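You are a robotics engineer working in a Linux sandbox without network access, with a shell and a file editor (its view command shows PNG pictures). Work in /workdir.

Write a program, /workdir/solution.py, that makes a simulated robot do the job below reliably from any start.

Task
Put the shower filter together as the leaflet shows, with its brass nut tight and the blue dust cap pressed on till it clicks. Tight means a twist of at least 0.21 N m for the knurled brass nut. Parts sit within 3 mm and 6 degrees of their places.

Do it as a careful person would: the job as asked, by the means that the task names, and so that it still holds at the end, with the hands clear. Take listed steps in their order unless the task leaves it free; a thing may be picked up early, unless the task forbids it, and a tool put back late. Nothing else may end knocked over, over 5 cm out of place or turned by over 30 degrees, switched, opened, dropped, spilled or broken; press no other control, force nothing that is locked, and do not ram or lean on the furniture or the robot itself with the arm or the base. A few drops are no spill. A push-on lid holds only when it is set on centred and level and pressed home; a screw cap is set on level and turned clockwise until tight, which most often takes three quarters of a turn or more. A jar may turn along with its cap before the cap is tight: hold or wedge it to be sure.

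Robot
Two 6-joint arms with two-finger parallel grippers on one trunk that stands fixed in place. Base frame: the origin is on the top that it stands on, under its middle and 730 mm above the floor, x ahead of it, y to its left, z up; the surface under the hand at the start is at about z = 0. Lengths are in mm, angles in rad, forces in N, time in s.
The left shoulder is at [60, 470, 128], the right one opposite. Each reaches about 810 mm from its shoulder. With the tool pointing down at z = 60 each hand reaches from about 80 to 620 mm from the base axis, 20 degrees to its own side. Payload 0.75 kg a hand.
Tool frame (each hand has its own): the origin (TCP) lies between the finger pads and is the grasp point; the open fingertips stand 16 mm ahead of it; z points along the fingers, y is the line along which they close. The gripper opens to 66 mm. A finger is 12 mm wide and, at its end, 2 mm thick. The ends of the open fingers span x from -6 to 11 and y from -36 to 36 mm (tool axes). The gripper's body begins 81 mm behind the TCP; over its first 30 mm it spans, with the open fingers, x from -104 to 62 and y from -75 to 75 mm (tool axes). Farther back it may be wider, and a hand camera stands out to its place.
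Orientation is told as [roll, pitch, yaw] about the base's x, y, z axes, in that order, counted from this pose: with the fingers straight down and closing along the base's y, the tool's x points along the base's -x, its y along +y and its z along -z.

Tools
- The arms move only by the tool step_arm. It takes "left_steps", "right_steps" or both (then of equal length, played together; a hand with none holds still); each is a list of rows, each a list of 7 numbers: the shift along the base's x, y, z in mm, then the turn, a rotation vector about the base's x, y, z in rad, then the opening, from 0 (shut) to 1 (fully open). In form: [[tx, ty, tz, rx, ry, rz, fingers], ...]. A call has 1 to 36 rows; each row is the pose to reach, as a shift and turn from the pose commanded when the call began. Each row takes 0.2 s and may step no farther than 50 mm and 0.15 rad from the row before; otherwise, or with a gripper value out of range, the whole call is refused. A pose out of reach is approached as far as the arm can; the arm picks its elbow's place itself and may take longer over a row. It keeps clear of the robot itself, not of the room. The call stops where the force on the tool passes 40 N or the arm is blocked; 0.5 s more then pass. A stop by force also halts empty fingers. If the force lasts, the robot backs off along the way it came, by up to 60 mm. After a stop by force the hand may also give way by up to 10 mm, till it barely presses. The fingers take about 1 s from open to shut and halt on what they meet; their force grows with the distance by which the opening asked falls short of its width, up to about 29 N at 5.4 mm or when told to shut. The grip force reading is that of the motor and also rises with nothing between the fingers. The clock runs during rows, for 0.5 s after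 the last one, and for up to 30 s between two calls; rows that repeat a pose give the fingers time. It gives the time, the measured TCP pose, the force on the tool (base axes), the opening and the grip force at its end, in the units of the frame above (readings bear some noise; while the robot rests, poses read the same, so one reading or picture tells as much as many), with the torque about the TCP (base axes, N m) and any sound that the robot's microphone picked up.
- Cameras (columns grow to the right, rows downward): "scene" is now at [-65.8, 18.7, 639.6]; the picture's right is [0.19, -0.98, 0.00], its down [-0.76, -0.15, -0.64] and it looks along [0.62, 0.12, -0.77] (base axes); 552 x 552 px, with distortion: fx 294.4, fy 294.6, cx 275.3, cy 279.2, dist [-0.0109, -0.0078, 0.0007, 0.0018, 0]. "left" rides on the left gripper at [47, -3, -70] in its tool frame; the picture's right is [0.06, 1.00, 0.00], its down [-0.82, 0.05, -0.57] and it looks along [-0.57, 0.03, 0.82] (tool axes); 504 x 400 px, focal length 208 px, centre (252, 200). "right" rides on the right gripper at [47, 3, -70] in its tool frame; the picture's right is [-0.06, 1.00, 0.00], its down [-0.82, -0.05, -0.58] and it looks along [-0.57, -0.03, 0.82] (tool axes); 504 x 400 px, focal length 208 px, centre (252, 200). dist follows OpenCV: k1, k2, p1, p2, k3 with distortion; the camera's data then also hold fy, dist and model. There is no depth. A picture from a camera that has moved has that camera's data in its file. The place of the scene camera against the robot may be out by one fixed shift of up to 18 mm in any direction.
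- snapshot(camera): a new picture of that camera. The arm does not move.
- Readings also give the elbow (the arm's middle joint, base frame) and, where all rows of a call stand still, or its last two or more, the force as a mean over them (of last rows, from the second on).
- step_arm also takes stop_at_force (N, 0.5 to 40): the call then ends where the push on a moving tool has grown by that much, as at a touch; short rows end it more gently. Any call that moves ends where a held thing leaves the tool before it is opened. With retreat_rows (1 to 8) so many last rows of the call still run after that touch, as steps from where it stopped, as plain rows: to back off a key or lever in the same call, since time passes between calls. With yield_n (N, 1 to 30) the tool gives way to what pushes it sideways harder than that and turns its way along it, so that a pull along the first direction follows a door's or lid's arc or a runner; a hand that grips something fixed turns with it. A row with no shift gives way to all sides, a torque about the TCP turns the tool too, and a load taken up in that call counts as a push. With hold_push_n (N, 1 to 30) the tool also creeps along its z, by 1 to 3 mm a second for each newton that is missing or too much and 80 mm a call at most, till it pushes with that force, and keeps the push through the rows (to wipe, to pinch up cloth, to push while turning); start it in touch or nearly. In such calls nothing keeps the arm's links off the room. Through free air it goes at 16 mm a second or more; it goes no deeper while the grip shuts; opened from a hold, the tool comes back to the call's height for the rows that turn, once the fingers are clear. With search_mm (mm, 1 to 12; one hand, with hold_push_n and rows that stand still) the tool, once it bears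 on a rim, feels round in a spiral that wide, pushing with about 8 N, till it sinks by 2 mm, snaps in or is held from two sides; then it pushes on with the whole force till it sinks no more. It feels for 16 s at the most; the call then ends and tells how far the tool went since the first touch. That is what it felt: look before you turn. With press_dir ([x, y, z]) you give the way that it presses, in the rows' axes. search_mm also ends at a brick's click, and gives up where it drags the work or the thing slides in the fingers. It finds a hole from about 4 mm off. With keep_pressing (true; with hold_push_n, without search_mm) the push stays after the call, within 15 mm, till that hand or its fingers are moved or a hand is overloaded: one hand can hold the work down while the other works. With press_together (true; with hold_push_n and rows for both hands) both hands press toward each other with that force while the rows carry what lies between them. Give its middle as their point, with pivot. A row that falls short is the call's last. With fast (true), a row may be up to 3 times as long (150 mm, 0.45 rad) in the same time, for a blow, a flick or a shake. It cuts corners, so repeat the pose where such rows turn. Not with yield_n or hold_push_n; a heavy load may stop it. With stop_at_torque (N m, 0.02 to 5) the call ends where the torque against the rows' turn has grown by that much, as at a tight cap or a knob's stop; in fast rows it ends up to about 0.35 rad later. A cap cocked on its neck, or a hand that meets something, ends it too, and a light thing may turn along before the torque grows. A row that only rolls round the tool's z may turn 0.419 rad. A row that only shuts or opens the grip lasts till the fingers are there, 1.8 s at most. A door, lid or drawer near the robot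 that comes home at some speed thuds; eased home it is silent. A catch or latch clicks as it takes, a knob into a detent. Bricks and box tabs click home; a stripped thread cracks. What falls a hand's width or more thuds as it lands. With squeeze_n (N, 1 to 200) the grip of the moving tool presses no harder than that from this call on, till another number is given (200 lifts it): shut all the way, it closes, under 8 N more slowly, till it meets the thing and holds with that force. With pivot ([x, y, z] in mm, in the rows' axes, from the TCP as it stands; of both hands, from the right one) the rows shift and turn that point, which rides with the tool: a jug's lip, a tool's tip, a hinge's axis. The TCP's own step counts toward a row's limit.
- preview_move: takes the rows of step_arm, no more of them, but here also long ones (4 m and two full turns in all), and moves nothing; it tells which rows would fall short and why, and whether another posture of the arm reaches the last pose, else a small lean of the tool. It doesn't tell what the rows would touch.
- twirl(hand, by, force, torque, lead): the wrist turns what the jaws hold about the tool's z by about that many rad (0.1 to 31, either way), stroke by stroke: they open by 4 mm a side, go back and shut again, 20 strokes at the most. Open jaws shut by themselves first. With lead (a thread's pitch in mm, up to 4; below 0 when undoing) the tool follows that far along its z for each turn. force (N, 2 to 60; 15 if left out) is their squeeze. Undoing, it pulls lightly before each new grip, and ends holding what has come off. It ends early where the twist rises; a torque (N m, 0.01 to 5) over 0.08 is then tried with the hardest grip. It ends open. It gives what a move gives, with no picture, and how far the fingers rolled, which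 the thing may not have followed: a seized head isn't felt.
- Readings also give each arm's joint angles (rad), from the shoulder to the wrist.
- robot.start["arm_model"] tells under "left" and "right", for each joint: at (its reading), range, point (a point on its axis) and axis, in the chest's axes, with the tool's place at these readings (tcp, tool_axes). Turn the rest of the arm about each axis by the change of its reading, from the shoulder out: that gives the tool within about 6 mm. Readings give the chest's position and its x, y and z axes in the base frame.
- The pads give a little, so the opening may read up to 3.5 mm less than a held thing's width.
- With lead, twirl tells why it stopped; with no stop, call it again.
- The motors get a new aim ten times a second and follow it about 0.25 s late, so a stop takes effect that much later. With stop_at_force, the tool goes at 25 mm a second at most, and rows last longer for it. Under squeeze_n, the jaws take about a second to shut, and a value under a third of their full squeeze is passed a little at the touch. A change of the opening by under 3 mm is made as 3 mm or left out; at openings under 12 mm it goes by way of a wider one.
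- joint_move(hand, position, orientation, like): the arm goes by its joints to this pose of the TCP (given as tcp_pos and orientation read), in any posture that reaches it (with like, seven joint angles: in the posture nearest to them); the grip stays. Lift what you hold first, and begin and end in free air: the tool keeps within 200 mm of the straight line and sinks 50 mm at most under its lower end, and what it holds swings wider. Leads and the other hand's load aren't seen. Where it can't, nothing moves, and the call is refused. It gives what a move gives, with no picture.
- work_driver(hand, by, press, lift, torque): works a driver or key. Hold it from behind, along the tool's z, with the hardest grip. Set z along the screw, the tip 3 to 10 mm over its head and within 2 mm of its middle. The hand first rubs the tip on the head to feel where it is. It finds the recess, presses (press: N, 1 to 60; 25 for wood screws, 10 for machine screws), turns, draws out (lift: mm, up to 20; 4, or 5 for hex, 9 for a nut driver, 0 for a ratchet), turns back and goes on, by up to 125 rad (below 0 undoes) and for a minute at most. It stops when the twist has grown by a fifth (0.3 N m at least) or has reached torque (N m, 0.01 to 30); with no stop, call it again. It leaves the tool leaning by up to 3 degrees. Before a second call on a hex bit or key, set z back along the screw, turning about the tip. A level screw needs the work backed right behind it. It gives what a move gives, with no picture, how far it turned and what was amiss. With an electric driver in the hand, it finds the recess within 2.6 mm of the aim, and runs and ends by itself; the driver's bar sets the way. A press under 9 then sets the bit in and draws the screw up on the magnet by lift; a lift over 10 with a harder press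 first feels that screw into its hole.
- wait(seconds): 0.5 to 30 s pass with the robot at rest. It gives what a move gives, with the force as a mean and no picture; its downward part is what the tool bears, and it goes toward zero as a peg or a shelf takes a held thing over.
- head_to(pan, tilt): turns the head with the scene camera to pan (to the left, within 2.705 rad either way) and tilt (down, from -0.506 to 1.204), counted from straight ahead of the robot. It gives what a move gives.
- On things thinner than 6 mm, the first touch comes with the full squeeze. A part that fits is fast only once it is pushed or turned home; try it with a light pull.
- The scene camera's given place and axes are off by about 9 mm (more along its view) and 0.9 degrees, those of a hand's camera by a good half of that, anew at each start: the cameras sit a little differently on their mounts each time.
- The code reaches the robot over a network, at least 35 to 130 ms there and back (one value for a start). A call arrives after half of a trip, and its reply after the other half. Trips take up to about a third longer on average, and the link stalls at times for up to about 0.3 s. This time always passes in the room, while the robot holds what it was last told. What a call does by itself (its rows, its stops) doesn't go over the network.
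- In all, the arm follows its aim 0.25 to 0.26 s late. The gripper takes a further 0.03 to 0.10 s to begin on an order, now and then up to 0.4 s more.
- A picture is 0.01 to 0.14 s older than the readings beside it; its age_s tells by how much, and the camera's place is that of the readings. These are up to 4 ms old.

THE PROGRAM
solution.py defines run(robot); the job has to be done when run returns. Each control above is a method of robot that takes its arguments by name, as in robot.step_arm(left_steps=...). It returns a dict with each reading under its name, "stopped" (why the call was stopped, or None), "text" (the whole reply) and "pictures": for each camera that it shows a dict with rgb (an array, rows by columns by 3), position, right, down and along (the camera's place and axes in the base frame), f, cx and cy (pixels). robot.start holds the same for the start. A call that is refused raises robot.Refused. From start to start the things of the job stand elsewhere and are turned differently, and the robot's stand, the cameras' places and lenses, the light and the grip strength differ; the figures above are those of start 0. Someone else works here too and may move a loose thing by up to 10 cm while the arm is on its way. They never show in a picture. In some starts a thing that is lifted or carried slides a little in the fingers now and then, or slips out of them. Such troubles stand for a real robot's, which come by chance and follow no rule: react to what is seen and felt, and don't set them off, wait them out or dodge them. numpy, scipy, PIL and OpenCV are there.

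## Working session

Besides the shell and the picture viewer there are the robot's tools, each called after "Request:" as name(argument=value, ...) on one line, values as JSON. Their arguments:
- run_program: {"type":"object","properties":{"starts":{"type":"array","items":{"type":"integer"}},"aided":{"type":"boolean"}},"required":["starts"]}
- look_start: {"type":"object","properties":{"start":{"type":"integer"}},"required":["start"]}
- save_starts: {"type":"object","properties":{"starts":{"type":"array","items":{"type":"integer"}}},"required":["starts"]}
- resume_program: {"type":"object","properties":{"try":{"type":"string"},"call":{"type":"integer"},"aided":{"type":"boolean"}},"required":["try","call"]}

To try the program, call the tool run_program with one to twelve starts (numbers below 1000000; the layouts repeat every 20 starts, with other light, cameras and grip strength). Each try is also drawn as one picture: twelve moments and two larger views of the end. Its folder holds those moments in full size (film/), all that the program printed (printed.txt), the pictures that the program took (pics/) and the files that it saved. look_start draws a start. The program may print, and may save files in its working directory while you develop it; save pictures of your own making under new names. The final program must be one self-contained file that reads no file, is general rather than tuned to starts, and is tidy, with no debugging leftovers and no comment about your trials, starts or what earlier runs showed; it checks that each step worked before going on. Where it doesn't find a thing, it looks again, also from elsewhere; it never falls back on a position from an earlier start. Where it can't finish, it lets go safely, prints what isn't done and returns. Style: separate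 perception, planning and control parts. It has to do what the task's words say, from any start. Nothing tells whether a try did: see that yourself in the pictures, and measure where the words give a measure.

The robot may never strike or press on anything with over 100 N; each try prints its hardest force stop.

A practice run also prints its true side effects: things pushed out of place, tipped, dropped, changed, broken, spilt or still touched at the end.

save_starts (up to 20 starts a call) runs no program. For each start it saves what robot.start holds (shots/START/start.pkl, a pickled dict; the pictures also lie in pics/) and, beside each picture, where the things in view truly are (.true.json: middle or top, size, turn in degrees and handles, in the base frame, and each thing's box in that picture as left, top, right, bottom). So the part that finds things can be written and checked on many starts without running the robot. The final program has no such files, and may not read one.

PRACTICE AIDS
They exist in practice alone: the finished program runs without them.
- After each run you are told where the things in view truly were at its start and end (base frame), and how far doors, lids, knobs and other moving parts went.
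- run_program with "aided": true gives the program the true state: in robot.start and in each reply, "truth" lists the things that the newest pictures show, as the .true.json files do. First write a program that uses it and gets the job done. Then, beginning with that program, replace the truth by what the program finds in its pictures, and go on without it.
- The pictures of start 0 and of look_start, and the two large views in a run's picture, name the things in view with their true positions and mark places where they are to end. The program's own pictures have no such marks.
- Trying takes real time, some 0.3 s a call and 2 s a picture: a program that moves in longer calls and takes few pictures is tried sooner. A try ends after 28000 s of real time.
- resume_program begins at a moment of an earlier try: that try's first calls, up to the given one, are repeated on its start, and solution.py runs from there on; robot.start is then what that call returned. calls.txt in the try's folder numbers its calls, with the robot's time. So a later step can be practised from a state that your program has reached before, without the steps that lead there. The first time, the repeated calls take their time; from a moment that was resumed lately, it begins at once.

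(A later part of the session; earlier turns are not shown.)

```bash
cd /workdir && cat src/e_*.py
```

```text
# ----------------------------------------------------------------------------------------
# Planning
# ----------------------------------------------------------------------------------------

PAD = np.array([2.5, 0.0, 11.0])        # the spot of the finger pads that is set on a part's axis
TIP = np.array([3.0, 0.0, 16.0])        # the middle of the shut fingers' end
TIP_CORNER = np.array([7.5, 0.0, 15.0])  # the spot of a leaning finger that touches first
HOVER = 45.0                            # height above a grip from which the hand looks and comes down
ENTRY = POST_HEIGHT + 14                # height of a part's underside when it is brought over the post
NUT_GRIP, NUT_GAP = 20.0, 42.0          # the TCP's height above the nut's underside, and the open gap round it
AZIMUTHS = np.arange(24) * np.pi / 12

# Angles between the tool and a part's axis that are tried on a standing, a lying and an upended part.
UPRIGHT_LEANS = np.radians([0, 12, 22, 32, 44, -15, -32])
LYING_LEANS = np.radians([42, 50, 58, 90, -42, -50, -90])
UPENDED_LEANS = np.radians([132, -137])

SHOULDER_SOLIDS = Solid(75, -128, 40), Solid(105, -128, -105)
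ARM_SOLIDS = [(2, np.eye(4), Solid(42, 0, 300)), (6, np.eye(4), Solid(36, -215, -105)),
              (6, np.eye(4), Solid(28, -105, -50, 75)), (6, pose_of(-70 * X), Solid(36, -135, -93, 24)),
              (6, pose_of(45 * X), Solid(18, -90, -58)), (6, np.eye(4), Solid(15, -50, 16, 50))]


def hand_points(gap):
    """Points on the hand, in the tool's frame, each with the room it needs: rows of x, y, z, room."""
    tips = np.array([(8, 0, 15), (-1, 0, 16.5), (8, 2.5, 14), (-1, 2.5, 15)])
    roots = np.array([(25, 7, -54), (-27, 7, -54), (25, 30, -50), (-27, 30, -50)])
    share = np.array([0, 0.1, 0.2, 0.35, 0.5, 0.75, 1])[:, None, None]
    finger = (tips + share * (roots - tips)).reshape(-1, 3) + gap / 2 * Y
    finger = np.c_[finger, 0.05 * (16.5 - finger[:, 2])]
    rail = box_corners((-18, 0, 18), np.linspace(-69, 69, 11), [-87], [10])
    mount = np.r_[box_corners([-98], (-16, 0, 16), (-103, -120), [10]),
                  box_corners((-80, -62, -44), (-16, 0, 16), [-112], [10])]
    camera = np.array([(50, 0, -75, 19), (34, 0, -86, 10)])
    return np.r_[finger, finger * [1, -1, 1, 1], rail, mount, camera]


def without_tips(points):
    return points[points[:, 2] < -5]


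def part_points(shape, pose):
    """Points on a part at that pose, in the form of hand_points."""
    body = shape.solids[0]
    heights = np.linspace(0, shape.height, int(shape.height / 20) + 2)
    rings = [body.ring(14, scale, 0, np.full(14, z)) for z in heights for scale in (1, 0.5)[:1 + (z == 0)]]
    points = place(pose, np.concatenate(rings + [np.zeros((1, 3))]))
    return np.c_[points, np.zeros(len(points))]


def leaning(point, lean, spot):
    """The tool with that spot of it at the point; a positive lean dips the camera's side."""
    return pose_of(point, -lean * Y) @ TOOL_DOWN @ pose_of(-spot)


def spun(pose, angles):
    """The pose turned about its own z by these angles, counted from where its y is level."""
    return pose @ turned(Z, np.arctan2(pose[2, 1], pose[2, 0]) + angles)


def open_gap(shape):
    return min(FULL_GAP, 2 * shape.radius + 16)


def grip_options(shape, pose):
    """The leans, and the heights on the part from best to worst, at which it may be gripped."""
    deepest = min(shape.height - 5, 14)
    if pose[2, 2] > 0.7:
        return UPRIGHT_LEANS, shape.height - np.arange(deepest, -1, -1.5)
    if pose[2, 2] > -0.7:
        return LYING_LEANS, np.array([max(shape.height / 2, shape.height - 30)])
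    return UPENDED_LEANS, np.arange(min(deepest, shape.height / 2), 2, -1.5)


@dataclass
class Pick:
    """A way to take a part: the hand, the part's frame, and the tool's pose in that frame."""
    side: str
    frame: np.ndarray
    grip: np.ndarray
    cost: float

    @property
    def tool(self):
        return self.frame @ self.grip

    def adjust(self, shape, pose):
        """Follows the part to a newly seen pose; tells whether that differed only a little."""
        frames = np.concatenate([spun(end, np.radians(np.arange(360))) for end in shape.ends(pose)])
        frame = frames[(frames * self.frame)[:, :3, :3].sum((1, 2)).argmax()]
        change, self.frame = motion_between(self.frame @ shape.middle, frame @ shape.middle), frame
        return length(change[:3]) < 9 and length(change[3:]) < 0.2


class Planner:
    """Chooses grips, viewpoints and routes that the arms reach and that touch nothing."""

    def __init__(self, world):
        self.world = world

    # Room

    def obstacles(self, side, ignore=()):
        """(inverse pose, solid or shape, extra room) for everything that the arm must miss."""
        world, other = self.world, other_side(side)
        found = [(np.eye(4), HEAD_POST, 5)]
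        found += [(pose, solid, 5) for pose in world.shoulders.values() for solid in SHOULDER_SOLIDS]
        if other not in ignore:
            links = world.links_at(other, world.joints(other))
            found += [(links[link] @ pose, solid, 0) for link, pose, solid in ARM_SOLIDS]
        for name in world.located - {*ignore, world.held[side]}:
            room = 10 if name == LEAFLET else 0 if name in world.studied else 12
            found.append((world.pose(name), SHAPES[name], room))
        return [(inverse(pose), solid, room) for pose, solid, room in found]

    def clearance(self, side, joints, points, ignore=()):
        """Least free room round hand and forearm at each row of joint angles; negative: a clash."""
        links = self.world.links_at(side, joints)
        spots = np.concatenate([place(links[6], points[:, :3]), place(links[6], np.outer([-140, -170, -200], Z)),
                                place(links[2], np.outer([0, 80, 150, 200, 250], Z))], -2)
        room = np.r_[points[:, 3], np.full(8, 42.0)]
        least = (spots[..., 2] - room).min(-1)
        for back, solid, extra in self.obstacles(side, ignore):
            near = solid.distance(place(back, spots[..., ::6, :])).min(-1) < 120
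            if near.any():
                free = (solid.distance(place(back, spots[near])) - room).min(-1) - extra
                least[near] = np.minimum(least[near], free)
        return least

    def hand(self, side, gap=None):
        """The hand's points with what it holds, at the given or the present opening."""
        world, name = self.world, self.world.held[side]
        points = hand_points(world.gaps[side] if gap is None else gap)
        return np.r_[points, part_points(SHAPES[name], world.belief.values[name])] if name else points

    def strain(self, side, tools, points, lifts=(0,), least=1.2, ignore=()):
        """Cost of having the tool at each pose and at these lifts above it; infinite if it can't.

        The other arm is taken to be out of the way by then.
        """
        cost = np.zeros(len(tools))
        for lift in lifts:
            left = np.flatnonzero(np.isfinite(cost))
            joints = self.world.joints_at(side, shifted(tools[left], lift * Z))
            room = joint_room(joints)
            free = np.full(len(left), -99.0)
            free[room > 0] = self.clearance(side, joints[room > 0], points, [*ignore, *SIDES])
            posture = (0.12 * abs(joints[:, 3]) + 0.05 * abs(joints[:, 5]) + 2 * np.clip(0.3 - room, 0, 1)
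                       + 0.08 * np.clip(least + 3 + min(lift / 4, 5) - free, 0, 8))
            cost[left] = np.where(free >= least, np.maximum(cost[left], posture), np.inf)
        return cost

    # Taking and placing

    def picks(self, name, pose):
        """The best pick for each hand and lean that has one, the cheapest first."""
        shape, found = SHAPES[name], []
        points = hand_points(open_gap(shape))
        for end in shape.ends(pose):
            if shape.two_ended and end[2, 2] < -0.7:
                continue
            frames, (leans, heights) = spun(end, AZIMUTHS), grip_options(shape, end)
            for side, lean in itertools.product(SIDES, leans):
                grips = leaning(np.outer(heights, Z), lean, PAD)
                tools = frames[None] @ grips[:, None]
                roll = abs(tools[..., 2, 1])
                sound = (tools[..., 2, 2] < -0.6) & (roll < (0.55 if abs(end[2, 2]) > 0.7 else 0.2))
                cost = np.full(sound.shape, np.inf)
                cost[sound] = self.strain(side, tools[sound], points, (0, HOVER / 2, HOVER), ignore=[name])
                cost += 0.6 * np.linspace(0, 1, len(heights))[:, None] + 0.5 * roll + 0.7 * abs(lean)
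                height, azimuth = np.unravel_index(cost.argmin(), cost.shape)
                if np.isfinite(cost.min()):
                    found.append(Pick(side, frames[azimuth], grips[height], cost.min()))
        return sorted(found, key=lambda pick: pick.cost)

    def seating(self, name, side, grip):
        """The best turn of the part on the post for that grip, as its pose at the seat, and the cost."""
        shape, seat = SHAPES[name], SEATS[name]
        frames = self.world.pose(BASE) @ pose_of(seat * Z) @ turned(Z, AZIMUTHS)
        if grip[2, 2] > -0.5:
            return frames[0], np.inf
        lifts = np.linspace(ENTRY - seat, max(0, POST_HEIGHT - seat - shape.height - 50), 4)
        points = hand_points(open_gap(shape))
        cost = self.strain(side, frames @ grip, points, lifts, -1.5, [name, *self.world.stack])
        return frames[cost.argmin()], cost.min()

    def release_height(self, name, side, frame):
        """How low the hand can bring the held part before the post gets in its way."""
        world, heights = self.world, np.arange(SEATS[name], POST_HEIGHT, 3)[::-1]
        tools = shifted(world.on_post(frame, 0), np.outer(heights, Z)) @ inverse(world.belief.values[name])
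        points = without_tips(hand_points(open_gap(SHAPES[name])))
        free = np.isfinite(self.strain(side, tools, points, least=2, ignore=world.stack))
        return heights[max(np.cumprod(free).sum() - 1, 0)]

    def direct(self, name, pose):
        """The best pick from which the same hand can put the part on the post, or None."""
        best, least = None, np.inf
        for pick in self.picks(name, pose):
            if pick.cost < least:
                cost = pick.cost + self.seating(name, pick.side, pick.grip)[1]
                best, least = (pick, cost) if cost < least else (best, least)
        return best

    def resting_places(self, name, side, grip):
        """Free places where the hand can set the part down, standing if the grip allows; best first."""
        world, shape = self.world, SHAPES[name]
        rests = [np.eye(4), *(pose_of(shape.radius * Z, np.pi / 2 * way) @ inverse(shape.middle) for way in (Y, -Y))]
        rest = rests[0] if grip[2, 2] < -0.6 else min(rests[1:], key=lambda rest: (rest @ grip)[2, 2])
        spots, width = box_corners(np.arange(120, 460, 30), np.arange(-420, 421, 30), [0]), max(shape.radius, shape.height / 2)
        outside = np.array([world.nearest_step(spot)[0] for spot in spots])
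        spots[outside < 0, 2] = BOARD_HEIGHT
        free = abs(outside) > width + 15
        for other in world.located - {name, *BOARDS}:
            free &= SHAPES[other].distance(place(inverse(world.pose(other)), spots + 10 * Z)) > width + 50
        poses = (pose_of(spots[free])[:, None] @ turned(Z, AZIMUTHS[::2]) @ rest).reshape(-1, 4, 4)
        poses = poses[RANDOM.permutation(len(poses))[:600]]
        cost = self.strain(side, poses @ grip, hand_points(open_gap(shape)), (0, HOVER), 0.5, [name])
        cost += 0.002 * length(poses[:, :3, 3] - world.centre(BASE))
        return poses[cost.argsort()[:np.isfinite(cost).sum()]]

    def relay(self, name, side, grip):
        """A resting place from which a new grip takes the part on to the post, or None."""
        return next((pose for pose in self.resting_places(name, side, grip)[:12] if self.direct(name, pose)), None)

    def pick(self, name):
        """How to take the part: straight to the post if that can be, else by way of the table."""
        pose = self.world.pose(name)
        detours = (pick for pick in self.picks(name, pose)[:6] if self.relay(name, pick.side, pick.grip) is not None)
        pick = self.direct(name, pose) or next(detours, None)
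        if not pick:
            raise Trouble(f"neither hand can take the {name} where it is")
        return pick

    # Work on the stack; these poses are in the base's frame

    def holding(self, side):
        """The tool's pose and opening with both fingertips on the base's plate."""
        along_edge = [(30 * -X, skew, 58) for skew in (0, -0.12, 0.12, -0.22, 0.22)]
        on_corner = [(np.array([-31, -31, 0]), np.pi / 4 + skew, 12) for skew in (0, -0.3, 0.3, -0.55, 0.55)]
        options = []
        for rank, (spot, skew, gap) in enumerate(along_edge + on_corner):
            leans = np.array([0.87, 0.8, 0.93])
            tools = (turned(Z, np.arange(4) * np.pi / 2)[:, None] @ pose_of(spot + PLATE_HEIGHT * Z, skew * Z)
                     @ np.array([leaning(0 * Z, lean, TIP_CORNER) for lean in leans])).reshape(-1, 4, 4)
            cost = self.strain(side, self.world.pose(BASE) @ tools, without_tips(hand_points(gap)), (0, 15, 30))
            cost += np.tile(4 * abs(leans - leans[0]), 4) + 0.12 * rank
            options.append((cost.min(), tools[cost.argmin()], gap))
        return self.cheapest(options, "hold the base")

    def turning(self):
        """The hand that best stands upright over the nut."""
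        tools = self.world.pose(BASE) @ pose_of((SEATS[NUT] + NUT_GRIP) * Z) @ turned(Z, AZIMUTHS) @ TOOL_DOWN
        points = without_tips(hand_points(NUT_GAP))
        options = [(self.strain(side, tools, points, (0, 12)).min(), side) for side in SIDES]
        return self.cheapest(options, "stand over the nut")[0]

    def stroke(self, side):
        """The widest range through which the wrist can roll while it holds the nut."""
        rolls, free = np.linspace(-2.3, 2.3, 47), True
        for height in (SEATS[NUT], NUT_TIGHT_HEIGHT):
            joints = self.world.joints_at(side, self.world.pose(BASE) @ pose_of((height + NUT_GRIP) * Z) @ TOOL_DOWN)
            postures = np.c_[np.tile(joints[:5], (len(rolls), 1)), rolls]
            free &= self.clearance(side, postures, without_tips(hand_points(NUT_GAP))) > 3
        stretch = max(np.split(rolls[free], np.flatnonzero(np.diff(np.flatnonzero(free)) > 1) + 1), key=len)
        if len(stretch) < 8:
            raise Trouble("the wrist has no room to turn the nut")
        return stretch[0], stretch[-1]

    def pressing(self):
        """The hand, and its pose with the shut fingertips on the cap."""
        top, options = (SEATS[CAP] + SHAPES[CAP].height) * Z, []
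        for side, lean in itertools.product(SIDES, (0, 0.15, 0.3, 0.45)):
            tools = turned(Z, AZIMUTHS) @ leaning(top, lean, TIP)
            cost = self.strain(side, self.world.pose(BASE) @ tools, without_tips(hand_points(0)), (0, 20)) + lean
            options.append((cost.min(), side, tools[cost.argmin()]))
        return self.cheapest(options, "press on the cap")

    @staticmethod
    def cheapest(options, purpose):
        cost, *choice = min(options, key=lambda option: option[0])
        if not np.isfinite(cost):
            raise Trouble(f"no hand can {purpose}")
        return choice

    # Looking and getting about

    def viewpoint(self, side, point, distance):
        """Joint angles, not far from the present ones, from which the camera sees the point; or None."""
        tools = np.concatenate([
            pose_of(point) @ turned(Z, AZIMUTHS) @ leaning(0 * Z, lean, np.array([15, 0, away]))
            for lean in (0, 0.2, 0.4, 0.6) for away in (distance, distance + 40, distance + 90)])
        cost = self.strain(side, tools, self.hand(side, FULL_GAP), least=15)
        cost += 0.006 * length(tools[:, :3, 3] - point) + 0.5 * (1 + tools[:, 2, 2])
        joints = self.world.joints_at(side, tools)
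        cost += 0.1 * np.nan_to_num(abs(joints - self.world.joints(side))).sum(1)
        return joints[cost.argmin()] if np.isfinite(cost.min()) else None

    def detours(self, side, joints):
        """Postures above, behind and nearer to the shoulder than the given one."""
        tool = self.world.links_at(side, joints)[-1]
        home = unit((self.world.shoulders[side] - tool)[:3, 3] * [1, 1, 0])
        shifts = [lift * Z + back * home for lift in (0, 30, 70, 130, 200) for back in (0, 60, 140)]
        shifts += [-back * tool[:3, 2] for back in (40, 100)]
        postures = self.world.joints_at(side, shifted(tool, shifts))
        return postures[joint_room(postures) > -0.05]

    def route(self, side, goal):
        """Waypoints in joint angles from the arm's place to the goal, clear of everything."""
        if not joint_room(goal) > -0.15:
            raise Trouble(f"the {side} arm can't reach its goal")
        ends, points = np.array([self.world.joints(side), goal]), self.hand(side)
        end_room = self.clearance(side, ends, points)
        end_spots = self.world.links_at(side, ends)[-1][:, :3, 3]

        def free(path):
            spots = self.world.links_at(side, path)[-1][:, None, :3, 3]
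            needed = (end_room - 1.5 + 0.15 * length(spots - end_spots)).min(1)
            return self.clearance(side, path, points) >= np.minimum(needed, 18)

        vias = np.concatenate([self.detours(side, joints) for joints in (*ends, self.parking(side))])
        stops = np.r_[ends, vias[free(vias)]]
        spans, proven = length(stops[:, None] - stops) + 0.1, set()
        while True:
            onward, route = dijkstra(spans, indices=1, return_predecessors=True)[1], [0]
            while route[-1] != 1:
                route.append(onward[route[-1]])
                if route[-1] < 0:
                    raise Trouble(f"the {side} arm has no clear way")
            for leg in set(itertools.pairwise(route)) - proven:
                first, second = stops[list(leg)]
                if not free(np.linspace(first, second, int(abs(second - first).sum() / 0.06) + 3)).all():
                    spans[leg] = spans[leg[::-1]] = np.inf
                    break
                proven.add(leg)
            else:
                return stops[route[1:]]

    def clear_above(self, side):
        """The tool's pose straight above, where the hand and its load are off the post or the table."""
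        world, tool = self.world, self.world.tool(side)
        points = place(tool, self.hand(side)[:, :3])
        near_post = BASE in world.located and length((tool - world.pose(BASE))[:2, 3]) < 22 + 60 * (tool[2, 3] > 120)
        lifts = np.arange(max((ENTRY + 2 if near_post else HOVER) - points[:, 2].min(), 0), -3, -3)
        tools = shifted(tool, np.outer(lifts, Z))
        return tools[np.argmax(joint_room(world.joints_at(side, tools)) > -0.05)]

    def parking(self, side):
        """Joint angles at which the arm is out of the other's way and out of the head's view."""
        return joints_for(shifted(TOOL_DOWN, [230, np.sign(self.world.shoulders[side][1, 3]) * 15, 120]))
```

```bash
cd /workdir && cat src/f_*.py; cat /tmp/src_old/g_job.py; cat dev/devrun.py dev/rec.py build.sh
```

```text
# ----------------------------------------------------------------------------------------
# Control
# ----------------------------------------------------------------------------------------

GRIP_FORCE = 20


class Lag:
    """Learns by how much a command has to lead an arm's joints: a linear Kalman filter.

    The unknowns, six of each: the error in the pose that the robot is thought to aim at, and
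    each joint's constant sag, its sag under gravity, and the half width of its friction.
    """

    MEAN = np.r_[np.zeros(6), np.array([0, 5, -5, 0, 0, 0, 0, -15, 10, 0, -10, 0, 3, 17, 8, 3, 3, 3]) * 1e-3]
    SIGMA = np.r_[3, 3, 7, 0, 0, 0, np.array([3, 12, 12, 6, 8, 4, 0, 20, 15, 10, 10, 0, 1.5, 5, 4, 1.5, 2, 2]) * 1e-3]
    DRIFT = np.array([1, 4, 4, 1.5, 3, 2]) * 1e-3

    def __init__(self):
        self.mean, self.covariance = self.MEAN.copy(), np.diag(self.SIGMA ** 2)

    @staticmethod
    def effects(joints, way):
        tool, motions = joint_motions(joints)
        at_tool, at_hand = (adjoint(pose_of(-point)) @ motions for point in place(tool, np.outer([0, -110], Z)))
        return np.hstack([np.linalg.inv(at_tool), np.eye(6), np.diag(-at_hand[2] / 400), np.diag(way)])

    def lead(self, joints, way=np.zeros(6)):
        return self.effects(joints, way) @ self.mean

    def learn(self, joints, way, miss, travel):
        """Takes in how far the moving joints fell short; returns the correction of the aim."""
        self.covariance[6:12, 6:12] += np.diag(self.DRIFT ** 2 * min(travel, 1) + 3e-4 ** 2)
        effects = self.effects(joints, way)[way != 0]
        spread = effects @ self.covariance @ effects.T + 0.002 ** 2 * np.eye(len(effects))
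        miss = miss[way != 0]
        spread *= max(1, miss @ np.linalg.solve(spread, miss) / 40)
        gain = self.covariance @ effects.T @ np.linalg.inv(spread)
        self.mean += gain @ miss
        self.covariance -= gain @ effects @ self.covariance
        error, self.mean[:6] = self.mean[:6].copy(), 0
        return error


class Arm:
    """Moves one arm by joint angles, making up for its sag and for its joints' friction."""

    JITTER = np.array([1.5, 2.5, 2.5, 1.5, 1.5, 1.5]) * 1e-3
    MAX_ROWS = 36

    def __init__(self, robot, world, side):
        self.robot, self.world, self.side = robot, world, side
        self.opening, self.reading, self.lag, self.sounds = 1.0, robot.start, Lag(), ""
        self.aim = shifted(TOOL_DOWN, np.add(robot.start[side + "_tcp_pos"], 4 * Z))

    @property
    def joints(self):
        return self.world.joints(self.side)

    @property
    def tool(self):
        return self.world.tool(self.side)

    def send(self, rows, **options):
        """Runs rows of shifts and turns; raises Trouble if the robot cuts them short."""
        steps = [[*map(float, row), self.opening] for row in rows]
        self.reading = reading = self.robot.step_arm(**{self.side + "_steps": steps}, **options)
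        self.world.note(reading)
        self.sounds += str(reading.get("heard", ""))
        if reading["stopped"] or "out of reach" in reading["text"]:
            self.rebase()
            raise Trouble(f"the {self.side} arm was stopped ({reading['stopped'] or 'out of reach'})")

    def rebase(self):
        """The robot has changed its aim by itself: it now lies near the measured pose."""
        self.aim = self.world.shoulders[self.side] @ link_poses(self.joints)[-1]
        self.lag.covariance[:6, :6] += np.diag([5, 5, 9, 0.02, 0.02, 0.02]) ** 2

    def play(self, commands, **options):
        """Commands these joint angles in turn, with rows in between where a step is too long."""
        aims, goals = [], self.world.shoulders[self.side] @ link_poses(np.array(commands))[-1]
        for start, end in itertools.pairwise([self.aim, *goals]):
            motion = motion_between(start, end)
            count = int(max(length(motion[:3]) / 45, length(motion[3:]) / 0.148)) + 1
            aims += list(start @ moved(np.outer(np.arange(1, count + 1) / count, motion)))
        for first in range(0, len(aims), self.MAX_ROWS):
            batch = aims[first:first + self.MAX_ROWS]
            self.send([[*(aim - self.aim)[:3, 3], *turn_of(aim @ inverse(self.aim))] for aim in batch], **options)
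            self.aim = batch[-1]

    def follow(self, path, learn=True, **options):
        """Runs through the joint angles, leading each joint by its friction, and ends at ease."""
        start, way, ways = self.joints, np.zeros(6), []
        for step in np.diff([start, *path], axis=0):
            way = np.where(abs(step) > 3e-4, np.sign(step), way)
            ways.append(way)
        stations = [(start, 0.8 * ways[0]), *zip(path, ways), (path[-1], way), (path[-1], 0 * way)]
        self.play([joints + self.lag.lead(joints, way) for joints, way in stations], **options)
        if learn:
            error = self.lag.learn(path[-1], way, path[-1] - self.joints, abs(path[-1] - start).max())
            self.aim = pose_of(self.aim[:3, 3] - error[:3], turn_of(pose_of(turn=-error[3:]) @ self.aim))

    def travel(self, waypoints):
        """Goes through the waypoints, straight in joint angles, easing in and out of each leg."""
        path = []
        for start, end in itertools.pairwise([self.joints, *waypoints]):
            tools = link_poses(np.linspace(start, end, 9))[-1]
            steps = np.array([motion_between(*pair) for pair in itertools.pairwise(tools)])
            count = int(8 * max(length(steps[:, :3]).max() / 26, length(steps[:, 3:]).max() / 0.1)) + 3
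            pace = np.minimum(np.minimum(np.arange(count) + 1, count - np.arange(count)), 2)
            path += list(start + np.outer(np.cumsum(pace) / pace.sum(), end - start))
        self.follow(np.array(path))

    def line(self, tool, step=8.0, **options):
        """Goes straight to the pose, by that many mm a row."""
        start = self.tool
        motion = motion_between(start, tool)
        count = int(max(length(motion[:3]) / step, length(motion[3:]) / 0.08)) + 1
        path = self.world.joints_at(self.side, start @ moved(np.outer(np.arange(1, count + 1) / count, motion)))
        if not (joint_room(path) > -0.2).all():
            raise Trouble(f"the {self.side} arm can't reach its goal")
        self.follow(path, **options)

    def roll(self, angle, pitch=0.0, **options):
        """Turns the last joint to that angle, sinking by pitch for each turn."""
        start = self.joints
        sunk = self.world.joints_at(self.side, shifted(self.tool, -pitch * (angle - start[5]) / (2 * np.pi) * Z))
        count = int(abs(angle - start[5]) / 0.14) + 1
        self.follow(np.linspace(start, [*sunk[:5], angle], count + 1)[1:], learn=False, **options)

    def settle(self, goal, frame=np.eye(4), tolerance=(0.4, 0.4, 1.0, 0.015, 0.015, 0.04)):
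        """Brings a frame that rides on the tool to the goal, with as few joints as will do."""
        weights = 1 / np.array(tolerance)
        subsets = np.array(list(itertools.product([0, 1], repeat=6))[1:])
        for attempt in range(7):
            error = motion_between(goal, self.tool @ frame) * weights
            if error @ error < (1.5 if attempt < 3 else 3):
                break
            flange, motions = joint_motions(self.joints + self.world.belief.values[self.side, "joints"])
            effects = weights[:, None] * (adjoint(inverse(flange @ frame)) @ motions) * subsets[:, None]
            steps = -np.linalg.pinv(effects) @ error
            cost = (length(error + np.einsum("kij,kj->ki", effects, steps)) ** 2
                    + ((effects * self.JITTER) ** 2).sum((1, 2)))
            step = steps[cost.argmin()]
            self.follow([self.joints + step * min(1, 0.06 / abs(step).max())])

    def grip(self, gap, force=GRIP_FORCE):
        """Opens or shuts the fingers."""
        self.opening = gap / FULL_GAP
        self.send(np.zeros((2, 6)), squeeze_n=force)

    def press(self, force, keep=False):
        """Pushes straight down on what the fingertips touch; with keep, until the arm next moves."""
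        self.send(np.zeros((12, 6)), hold_push_n=force, press_dir=[0, 0, -1], keep_pressing=keep)
        self.rebase()

    @property
    def twist(self):
        """The torque, in N m, against a clockwise turn of the tool that points down."""
        return self.reading[self.side + "_torque"][2]


# ----------------------------------------------------------------------------------------
# The job
# ----------------------------------------------------------------------------------------

class Job:
    def __init__(self, robot):
        self.robot, self.world = robot, World(robot)
        self.planner = Planner(self.world)
        self.arms = {side: Arm(robot, self.world, side) for side in SIDES}

    def go(self, side, joints):
        self.arms[side].travel(self.planner.route(side, joints))

    def park(self, side):
        if abs(self.world.joints(side) - self.planner.parking(side)).max() > 0.1:
            self.go(side, self.planner.parking(side))

    def look(self, side, wanted=None):
        """Takes a picture with the hand's camera and checks the things in it; tells what it saw."""
        world, sight, seen = self.world, self.world.snapshot(side), {}
        for name in [name for name in SHAPES if name in world.located and name != wanted]:
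            pose = sight.from_base() @ world.pose(name)
            distance = length(SHAPES[name].centre(pose))
            if distance > 400 and name != LEAFLET:
                continue
            if name in world.studied or not SHAPES[name].round:
                seen[name] = sight.track(name)
                if seen[name]:
                    world.studied.add(name)
                elif seen[name] is False:
                    print("missing", name)
            elif distance < 330 and sight.matcher(name).share_in_view(pose) > 0.9:
                seen[name] = sight.find(name, world.pose(name)[:3, 3], 60)
        if wanted:
            seen[wanted] = sight.find(wanted, world.pose(wanted)[:3, 3], 130)
        self.robot.note("look", side, seen, {n: world.pose(n) for n in world.located}, world.tool(side))
        return seen

    def survey(self):
        world = self.world
        for side in SIDES:
            Sight(world, side, self.robot.start["pictures"][side]).set_camera()
            self.arms[side].travel([self.planner.parking(side)])
        sight = world.snapshot("scene")
        for name in SHAPES:
            if not sight.find(name):
                print("not found", name)
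        for side in SIDES:
            self.go(side, self.planner.viewpoint(side, world.pose(BASE)[:3, 3] + 60 * Z, 180))
            self.look(side)
            for name in SEATS:
                spot = SHAPES[name].centre(world.pose(name))
                nearest = min(SIDES, key=lambda side: length(world.shoulders[side][:3, 3] - spot))
                if name not in world.studied and nearest == side:
                    self.go(side, self.planner.viewpoint(side, spot, 150))
                    self.look(side)
            self.park(side)

    def fetch(self, name):
        world, shape = self.world, SHAPES[name]
        for attempt in range(5):
            pick = self.planner.direct(name, world.pose(name))
            side, arm = pick.side, self.arms[pick.side]
            self.park(other_side(side))
            self.go(side, world.joints_at(side, shifted(pick.tool, HOVER * Z)))
            before = world.pose(name)
            if not self.look(side, name)[name]:
                print("not seen", name)
                continue
            if length(shape.centre(before) - shape.centre(world.pose(name))) < 8:
                break
        print(name, side, round(np.degrees(pick.lean)), round(pick.cost, 2), attempt)
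        wish = inverse(pick.tool)
        frames = level_frame(world.pose(name)) @ turned(Z, np.radians(np.arange(360)))
        tools = frames @ pick.grip
        tool = tools[np.argmax([np.trace((wish @ tool)[:3, :3]) for tool in tools])]
        arm.grip(open_gap(shape))
        arm.line(shifted(tool, 18 * Z))
        arm.settle(shifted(tool, 18 * Z), tolerance=(1, 1, 2, 0.03, 0.03, 0.06))
        seen = self.look(side)
        frames = level_frame(world.pose(name)) @ turned(Z, np.radians(np.arange(360)))
        tools = frames @ pick.grip
        tool = tools[np.argmax([np.trace((wish @ tool)[:3, :3]) for tool in tools])]
        arm.line(tool, 6)
        error = arm.settle(tool, tolerance=(1, 0.8, 0.8, 0.03, 0.03, 0.06))
        gap = arm.grip(0, GRIPS.get(name, 20))
        world.put(name, world.pose(name), [2, 2, 1.5, 0.06, 0.06, 0.01], (side, "tool"))
        world.held[side] = name
        before = world.belief.values[name]
        arm.line(shifted(arm.tool, HOVER * Z))
        after = self.look(side)
        print("  gap", gap, world.gaps[side], "err", error[:3], seen.get(name), after.get(name), "in hand", motion_between(before, world.belief.values[name]) * [1, 1, 1, 57, 57, 57])
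        return side

    def over_post(self, name, side, frame, height):
        """The pose of the held part, turned as in frame, with its underside at that height on the post."""
        base = self.world.pose(BASE)
        way = (inverse(base) @ frame)[:2, 0]
        return base @ pose_of(height * Z, np.arctan2(way[1], way[0]) * Z)

    def bring(self, name, side):
        world, arm = self.world, self.arms[side]
        frame, cost = self.planner.seating(name, side, inverse(world.belief.values[name]))
        self.go(side, world.joints_at(side, self.over_post(name, side, frame, ENTRY) @ inverse(world.belief.values[name])))
        for height in (ENTRY, POST_HEIGHT + 3):
            world.belief.forget(name, 1, [0.5, 0.5, 0.5, 0.02, 0.02, 0])
            before = world.belief.values[name]
            seen = self.look(side)
            goal = self.over_post(name, side, frame, POST_HEIGHT + 2.5)
            print("  over", seen.get(name), seen.get(BASE), "slid", motion_between(before, world.belief.values[name]) * [1, 1, 1, 57, 57, 57], "off", motion_between(goal, world.pose(name))[:3])
            if height == ENTRY:
                arm.line(goal @ inverse(world.belief.values[name]), 5)
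            error = arm.settle(goal, world.belief.values[name])
        print("  settled", error[:3])
        return frame

    def thread(self, name, side):
        world, arm, shape = self.world, self.arms[side], SHAPES[name]
        frame = self.bring(name, side)
        low = max(SEATS[name] + 1, POST_HEIGHT - 70 - (inverse(world.belief.values[name]))[2, 3])
        for height, step in ((POST_HEIGHT - 10, 3), (low, 8)):
            goal = self.over_post(name, side, frame, height)
            reading = arm.line(goal @ inverse(world.belief.values[name]), step, learn=False)
            print("  down", height, motion_between(goal, world.pose(name))[:3], reading[side + "_force"])
            world.snapshot(side)
        arm.grip(open_gap(shape))
        world.held[side] = None
        world.put(name, world.pose(BASE) @ pose_of(SEATS[name] * Z), [0.3, 0.3, 2, 0.01, 0.01, 0], BASE)
        world.stack.append(name)
        world.belief.forget(BASE, 1, [2, 2, 0, 0, 0, 0.03])
        arm.line(shifted(arm.tool, (POST_HEIGHT + 45 - arm.tool[2, 3]) * Z), 15)
        seen = self.look(side)
        print("  seated", seen.get(name), seen.get(BASE), world.belief.values[name][:3, 3])

    def run(self):
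        self.survey()
        for name in list(SEATS)[:6]:
            self.thread(name, self.fetch(name))
        side = self.fetch(NUT)
        self.bring(NUT, side)


GRIPS = {}

np.set_printoptions(precision=1, suppress=True, linewidth=200)
def run(robot):
    robot=_Rec(robot)
    try: Job(robot).run()
    finally: robot.save()

# ---- development recorder ----
import pickle as _pk, io as _io, base64 as _b64, zlib as _zl
class _Rec:
    def __init__(self, robot):
        self._r = robot; self.Refused = robot.Refused; self.start = robot.start; self.calls = 0; self.states = {}
        self.log = [('start', {}, self._strip(robot.start))]
    def _strip(self, r):
        r = dict(r)
        r['pictures'] = {c: dict(p) for c, p in r.get('pictures', {}).items()}
        return r
    def __getattr__(self, name):
        if name.startswith('_'): raise AttributeError(name)
        f = getattr(self._r, name)
        def call(**kw):
            r = f(**kw)
            self.calls += 1
            self.log.append((name, kw, self._strip(r)))
            return r
        return call
    def note(self, *a):
        self.log.append(('note', a, None))
    def keep(self, label, job):
        self.states[label] = (self.calls, _dump(job))
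    def save(self):
        _pk.dump(self.log, open('log.pkl', 'wb'))
        _pk.dump(self.states, open('states.pkl', 'wb'))
def _dump(job):
    class P(_pk.Pickler):
        def persistent_id(s, o):
            if isinstance(o, _Rec): return 'robot'
            if isinstance(o, dict) and 'stopped' in o and 'pictures' in o and o['pictures']: return 'reading'
            if isinstance(o, type) and globals().get(o.__name__) is o and o.__module__ == __name__: return 'class ' + o.__name__
    f = _io.BytesIO(); P(f, 4).dump(job); return f.getvalue()
def _load(data, robot):
    class U(_pk.Unpickler):
        def persistent_load(s, k): return robot if k == 'robot' else robot.start if k == 'reading' else globals()[k[6:]]
    return U(_io.BytesIO(data)).load()
#!/bin/sh
cd /workdir; cat src/[a-g]_*.py dev/rec.py ${1:-dev/devrun.py} > solution.py; python3 -c "import solution"
```

```bash
cd /workdir && sed -n 286,330p src/d_perception.py; cat src/c_robot.py; cat dev/resume.py; ls dev runs; cat dev/xc.py
```

```text
def table_grid(step):
    """Places on the table where things may stand."""
    return box_corners(np.arange(20, 680, step), np.arange(-640, 641, step), [0])


FLAT = [30, 30, 0.3, 0.002, 0.002, 0.1]
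PROPPED = [30, 30, 2, 0.07, 0.07, 0.2]
LOOSE = [30, 30, 3, 0.15, 0.15, 0.2]
SHOVED = [7, 7, 0.3, 0.003, 0.003, 0.15]
SLID = [4, 4, 4, 0.25, 0.25, 0.25]


def upright_poses(shape):
    """The shape standing on the origin: on its foot and, if that differs, on its head."""
    return [np.eye(4)] + [pose_of(shape.height * Z, np.pi * X)] * (not shape.two_ended)


def lying_poses(shape):
    hinges = heading(np.arange(6 if shape.two_ended else 12) * np.pi / 6)
    return list(pose_of((shape.radius + 3) * Z, np.pi / 2 * hinges) @ inverse(shape.middle))


def propped(shape, outside, outward):
    """The shape with one side on a board, its centre that far outside the board's edge."""
    tilts = np.linspace(np.arcsin(BOARD_HEIGHT / 2 / shape.radius), 0.7, 40)
    reached = BOARD_HEIGHT / np.tan(tilts) - shape.radius * np.cos(tilts) + shape.height / 2 * np.sin(tilts)
    tilt = tilts[np.argmin(abs(reached - outside) + 10 * tilts)]
    return pose_of(shape.radius * np.sin(tilt) * Z, tilt * np.cross(Z, outward))


def usual_poses(name):
    """Poses at the origin that between them cover the thing's look from afar."""
    shape = SHAPES[name]
    if name == LEAFLET:
        leaning = turned(Y, LEAFLET_LEAN - np.pi / 2) @ pose_of(shape.radius * X)
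        return list(turned(Z, np.arange(-0.4, 0.41, 0.1)) @ leaning)
    if not shape.round:
        return list(turned(Z, np.arange(6) * np.pi / 12))
    return [pose_of(BOARD_HEIGHT / 2 * Z)] + lying_poses(shape) * (name == SLEEVE)


class World:
    """Where the arms, the cameras and the things truly are, as learnt from pictures."""


# ----------------------------------------------------------------------------------------
# Model of the robot
# ----------------------------------------------------------------------------------------

SIDES = ("left", "right")
TOOL_DOWN = turned(Y, np.pi)
FULL_GAP = 66.0

UPPER_ARM = np.array([59.5, 0.0, 300.0])
FOREARM, WRIST_TO_TCP = 300.0, 199.7
JOINT_AXES = np.array([Z, Y, Y, Z, Y, Z])
LINKS = pose_of([0 * Z, 0 * Z, UPPER_ARM, 0 * Z, FOREARM * Z, 0 * Z, WRIST_TO_TCP * Z])
JOINT_LOW = np.array([-2.6, -1.5, 0.42, -2.6, 0.25, -2.9])
JOINT_HIGH = np.array([2.6, 1.15, 2.9, 2.6, 2.1, 2.9])


def link_poses(joints):
    """Poses of the six joints and of the tool, seen from the shoulder."""
    pose, poses = np.eye(4), []
    for index, axis in enumerate(JOINT_AXES):
        pose = pose @ LINKS[index] @ turned(axis, joints[..., index])
        poses.append(pose)
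    return poses + [pose @ LINKS[-1]]


def joint_motions(joints):
    """The tool's pose, and the motion that each joint gives it, about the shoulder (6 x 6)."""
    *links, tool = link_poses(joints)
    columns = [adjoint(link)[:, 3:] @ axis for link, axis in zip(links, JOINT_AXES)]
    return tool, np.array(columns).T


def joints_for(tool):
    """Joint angles, elbow up, for tool pose(s) seen from the shoulder; NaN if out of reach."""
    wrist = tool[..., :3, 3] - WRIST_TO_TCP * tool[..., :3, 2]
    span, upper = length(wrist), length(UPPER_ARM)
    crook = np.arctan2(UPPER_ARM[0], UPPER_ARM[2])
    with np.errstate(invalid="ignore"):
        bend = np.arccos((span ** 2 - upper ** 2 - FOREARM ** 2) / (2 * upper * FOREARM))
    swing = np.arctan2(wrist[..., 1], wrist[..., 0])
    lean = (np.arctan2(length(wrist[..., :2]), wrist[..., 2]) - crook
            - np.arctan2(FOREARM * np.sin(bend), upper + FOREARM * np.cos(bend)))
    elbow = bend + crook
    hand = turned(Y, -np.nan_to_num(lean + elbow)) @ turned(Z, -swing) @ tool
    return np.stack([swing, lean, elbow, np.arctan2(hand[..., 1, 2], hand[..., 0, 2]),
                     np.arccos(np.clip(hand[..., 2, 2], -1, 1)),
                     np.arctan2(hand[..., 2, 1], -hand[..., 2, 0])], -1)


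def joint_room(joints):
    """Distance to the nearest joint limit or singular posture; negative outside."""
    room = np.minimum(joints - JOINT_LOW, JOINT_HIGH - joints).min(-1)
    return np.nan_to_num(room, nan=-1.0)


def shoulder_pose(start, side):
    return pose_of(np.add(start["chest position"], start["arm_model"][side]["point"][1]))


def read_tool(reading, side):
    turn = Rotation.from_euler("xyz", reading[side + "_orientation"]).as_rotvec()
    return pose_of(reading[side + "_tcp_pos"], turn) @ TOOL_DOWN


def read_camera(picture):
    pose = pose_of(picture["position"])
    axes = np.column_stack([picture["right"], picture["down"], picture["along"]])
    pose[:3, :3] = Rotation.from_matrix(axes).as_matrix()
    return pose


class Fingers:
    """The two fingers at one opening, as a shape that the hand's camera can be set by."""
    colour, middle, bore, error = "black", np.eye(4), 0.0, np.array([0.2, 0.2, 0.2, 0.001, 0.001, 0.001])
    EDGES = np.array([[(6.2, -0.2, 14.8), (1.1, -0.2, 14.9)],
                      [(-0.6, 0.0, 14.3), (-22.0, 6.0, -43.2)],
                      [(11.4, 8.5, 3.0), (17.1, 21.5, -25.9)]])
    CORNERS = np.array([(8, -0.2, 15), (-0.6, -0.3, 17), (11, 7.6, 5), (18.2, 24, -31.4), (-26, 7, -54),
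                        (26, 30, -50), (-26, 40, -54)])

    def __init__(self, gap):
        def both(points):
            return [(points + gap / 2 * Y) * [1, sign, 1] for sign in (1, -1)]
        self.lines, self.corners = np.concatenate(both(self.EDGES)), both(self.CORNERS)
        rim = np.concatenate([np.linspace(*edge, 10) for edge in self.EDGES[1:]])
        inward = 3 * unit(self.EDGES[1:].mean((0, 1)) - rim)
        self.inner, self.outer = np.concatenate(both(rim + inward)), np.concatenate(both(rim - inward))

    def edges(self, eye, pixel):
        return tuple(map(np.concatenate, zip(*(sample_line(*line, 4 * pixel) for line in self.lines))))


def box_corners(*ranges):
    return np.array(list(itertools.product(*ranges)), float)


def rod_corners(radius, low, high):
    ring = radius * heading(np.arange(8) * np.pi / 4)
    return np.concatenate([ring + low * Z, ring + high * Z])


# Rough hulls of an arm, each with the index of the link that carries it (None: the shoulder).
ARM_HULLS = [(None, rod_corners(105, -128, -105)), (None, rod_corners(68, -128, 30)),
             (1, box_corners((-25, 25), (-45, 45), (0, 320))), (1, box_corners((0, 85), (-45, 45), (270, 330))),
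             (2, box_corners((-28, 28), (-40, 40), (0, 320)))]
HAND_HULLS = [(6, box_corners((-28, 28), (-76, 76), (-108, -50))), (6, box_corners((-108, 0), (-26, 26), (-138, -92))),
              (6, box_corners((25, 66), (-18, 18), (-92, -56))), (6, box_corners((-42, 42), (-42, 42), (-215, -100)))]
HEAD_POST = Solid(48, 0, 650)


def other_side(side):
    return SIDES[side == SIDES[0]]
# usage: resume.py run label body.py  -> builds solution.py that loads the state and runs body(job, robot)
import sys,pickle,base64,zlib,glob
run,label,body=sys.argv[1:4]
st=pickle.load(open(f'/workdir/runs/{run}/states.pkl','rb'))
if label not in st: print({k:v[0] for k,v in st.items()});sys.exit()
calls,data=st[label]
s=''.join(open(f).read() for f in sorted(glob.glob('/workdir/src/[a-z]_*.py')))+open('/workdir/dev/rec.py').read()+open(body).read()
s+=f'''
np.set_printoptions(precision=1, suppress=True, linewidth=200)
_STATE={base64.b64encode(zlib.compress(data))!r}
def run(robot):
    robot=_Rec(robot);robot.calls={calls}
    try: body(_load(_zl.decompress(_b64.b64decode(_STATE)),robot),robot)
    finally: robot.save()
'''
open('/workdir/solution.py','w').write(s);print('resume',run,'call',calls)
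dev:
ba0.py
coldata.py
crop.py
ctl0.py
ctl1.py
devrun.py
exp2.py
exp3.py
exp4.py
finger.py
fitcap.py
hand_geo.py
kin0.py
mv.py
mv2.py
off1.py
off2.py
off3.py
overlay.py
reach.py
reach2.py
rec.py
replay.py
resume.py
sheet.py
showims.py
stiff.py
x1.py
xc.py

runs:
002_start0
003_start0
004_start1
004_start14
005_start15
005_start3
006_start10
006_start17
006_start18
006_start2
006_start4
006_start7
007_start9
008_start16
008_start9
009_start9
010_start9
011_start9
012_start9
013_start9
014_start9
015_start9
016_start9
017_start9
018_start9
019_start9
def show(r,side='right'):
    print(r['stopped'],r['time'],r[side+'_tcp_pos'],r[side+'_orientation'],r[side+'_force'],r[side+'_torque'],r[side+'_finger_gap'],[l for l in r['text'].split('\n') if not l.startswith(('left_','right_','chest','head','time','right joints','left joints'))])
def tru(robot,cam='right',keys=('nut','base')):
    print('   T',[(t['name'][-8:],t['centre'],t['yaw'],t.get('tilt')) for t in robot.snapshot(camera=cam)['truth'] if any(k in t['name'] for k in keys)])
```

```bash
cd /workdir && ls runs/019*/ runs/018*; for r in 019 018 017; do echo "== $r"; awk '/^def body/,0' runs/$r*/solution.py | cut -c1-200 | head -90; done
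```

```text
runs/018_start9:
calls.txt
film
film.png
log.pkl
pics
printed.txt
solution.py
states.pkl

runs/019_start9/:
calls.txt
film
film.png
log.pkl
pics
printed.txt
solution.py
states.pkl
== 019
def body(job,robot):
    w=job.world;arm=job.arms['right'];side='right'
    w.held[side]=None
    w.put(CAP,w.pose(BASE)@pose_of(158.5*Z),[.3,.3,2,.01,.01,0],BASE);w.stack.append(CAP)
    tool=job.over_post(CAP,side,arm.tool,173.5)@pose_of(turn=np.pi*X)@pose_of([-2.5,0,-16.3])
    arm.line(shifted(tool,14*Z),4)
    print(job.look(side).get(CAP),w.belief.values[CAP][:3,3])
    tool=job.over_post(CAP,side,arm.tool,173.5)@pose_of(turn=np.pi*X)@pose_of([-2.5,0,-16.3])
    arm.grip(0,20)
    arm.line(shifted(tool,3*Z),3)
    print(arm.settle(shifted(tool,3*Z),tolerance=(.8,.8,1,.03,.03,1)))
    arm.line(tool,2,learn=False);show(arm.reading);tru(robot,side,('cap','base'))
    robot.keep('touch',job)
    for f in (8,14,20,25,30):
        r=arm.take(robot.step_arm(right_steps=[[0,0,0,0,0,0,0]]*10,hold_push_n=f));show(r);tru(robot,side,('cap','base'))
    arm.rebase();arm.line(shifted(arm.tool,25*Z));tru(robot,side,('cap','base'))
    arm.grip(46);w.belief.forget(CAP,1,[0,0,4,0,0,0]);print(job.look(side).get(CAP),w.belief.values[CAP][:3,3])
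    job.park(side)

np.set_printoptions(precision=1, suppress=True, linewidth=200)
_STATE=b'eJyUvHdQFc/aNQpIUFFyzkEQUBAQQYTpIUtSskiULDkHAQM5SJCclAyKShITItNDElSC5KDkJEpGQBSQ+/ve8+1bdc+tU+e1/6Cr9+7dRdV0r3metdbTIaTpa0T/avFHbF2tfXx4ND1s0vSEQ9NupQnFk3l72Hj4pjke0osnC/DwdrVLi6f81yzj/xn933m
def run(robot):
    robot=_Rec(robot);robot.calls=407
    try: body(_load(_zl.decompress(_b64.b64decode(_STATE)),robot),robot)
    finally: robot.save()
== 018
def body(job,robot):
    w=job.world;arm=job.arms['right'];side='right';helper=job.arms['left']
    arm.grip(46);arm.line(shifted(arm.tool,35*Z));job.park(side)
    helper.rebase();goal=shifted(helper.tool,25*Z)@pose_of(-25*Z);helper.line(goal);print(motion_between(goal,helper.tool));job.park('left');print(helper.joints-job.planner.parking('left'))
    w.belief.forget(BASE,1,[2,2,0,0,0,.03])
    side=job.fetch(CAP);arm=job.arms[side]
    frame=job.bring(CAP,side)
    robot.keep('cap',job)
    for z in (165,163,161,159,157):
        r=arm.line(job.over_post(CAP,side,frame,z)@inverse(w.belief.values[CAP]),2,learn=False);show(r,side);print(w.pose(CAP)[:3,3]-w.pose(BASE)[:3,3]);tru(robot,side,('cap',))
    arm.grip(36);tru(robot,side,('cap','base'))
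    robot.keep('capon',job)

np.set_printoptions(precision=1, suppress=True, linewidth=200)
_STATE=b'eJyUfHk0Vl//trHInJkGs8wUMt37oMyEQmZlJvNMZjIlMyVDQiIzyXjvQ0LmMVOmZAppMFN6v+/vee93rfd517N+v84fztq3fe9lOXtf6/pc1/U5oUTp3/H+dcWTWjnd9fRkU3e1TNPlC0sLSrsUT+zhaunqlWZPqBtP7Ovq4WSdFk/2r1m3/2v0f+bZE/7
def run(robot):
    robot=_Rec(robot);robot.calls=370
    try: body(_load(_zl.decompress(_b64.b64decode(_STATE)),robot),robot)
    finally: robot.save()
== 017
def body(job,robot):
    w=job.world;arm=job.arms['right'];side='right';helper=job.arms['left']
    def roll(to,step=0.14,**o):
        j=arm.joints.copy();n=int(abs(to-j[5])/step)+1
        path=np.tile(j,(n,1));path[:,5]=np.linspace(j[5],to,n+1)[1:]
        return arm.follow(path,learn=False,**o)
    def regrip(at,force):
        arm.grip(42)
        roll(at)
        w.belief.forget(BASE,1,[1,1,0,0,0,.03])
        w.belief.forget(NUT,1,[0,0,2,0,0,0]);seen=job.look(side)
        z=max(w.belief.values[NUT][2,3],142.6)
        goal=job.over_post(NUT,side,arm.tool,z+20)@pose_of(turn=np.pi*X)
        e=arm.settle(goal,tolerance=(.4,.4,1,.01,.01,1))
        print('z',round(z,1),e*[1,1,1,57,57,57],arm.grip(0,force),arm.reading['right_grasp_force'])
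    def yaws(): return [(t['yaw'],t['centre'][2]) for t in robot.snapshot(camera='right')['truth'] if 'nut' in t['name'] or 'base' in t['name']]
    for k in range(4):
        regrip(-2.2,200)
        r=roll(2.3);print(r['right_torque'],yaws())
    regrip(-2.2,200)
    robot.keep('near',job)
    for k in range(15):
        r=roll(arm.joints[5]+0.3);print(round(arm.joints[5],2),r['right_torque'][2],yaws())
    robot.keep('tight',job)

np.set_printoptions(precision=1, suppress=True, linewidth=200)
_STATE=b'eJyUvGdUFM/6LUzOoiIgknMWJarAVJNEJKMkQXJGcs6SRZLkLCCSJCggICBTTRKJkkFAEBQkKUgQEFHe373nP3ete9511rnWB3rVTE996a7NfvbeT4USpX/H+9eIJ7dysvD0ZFd1tUzTEQhLC07jjyf2cLV09UqzJ9SJJ/Z19XCyToun/NddBv979j/32RP
def run(robot):
    robot=_Rec(robot);robot.calls=290
    try: body(_load(_zl.decompress(_b64.b64decode(_STATE)),robot),robot)
    finally: robot.save()
```

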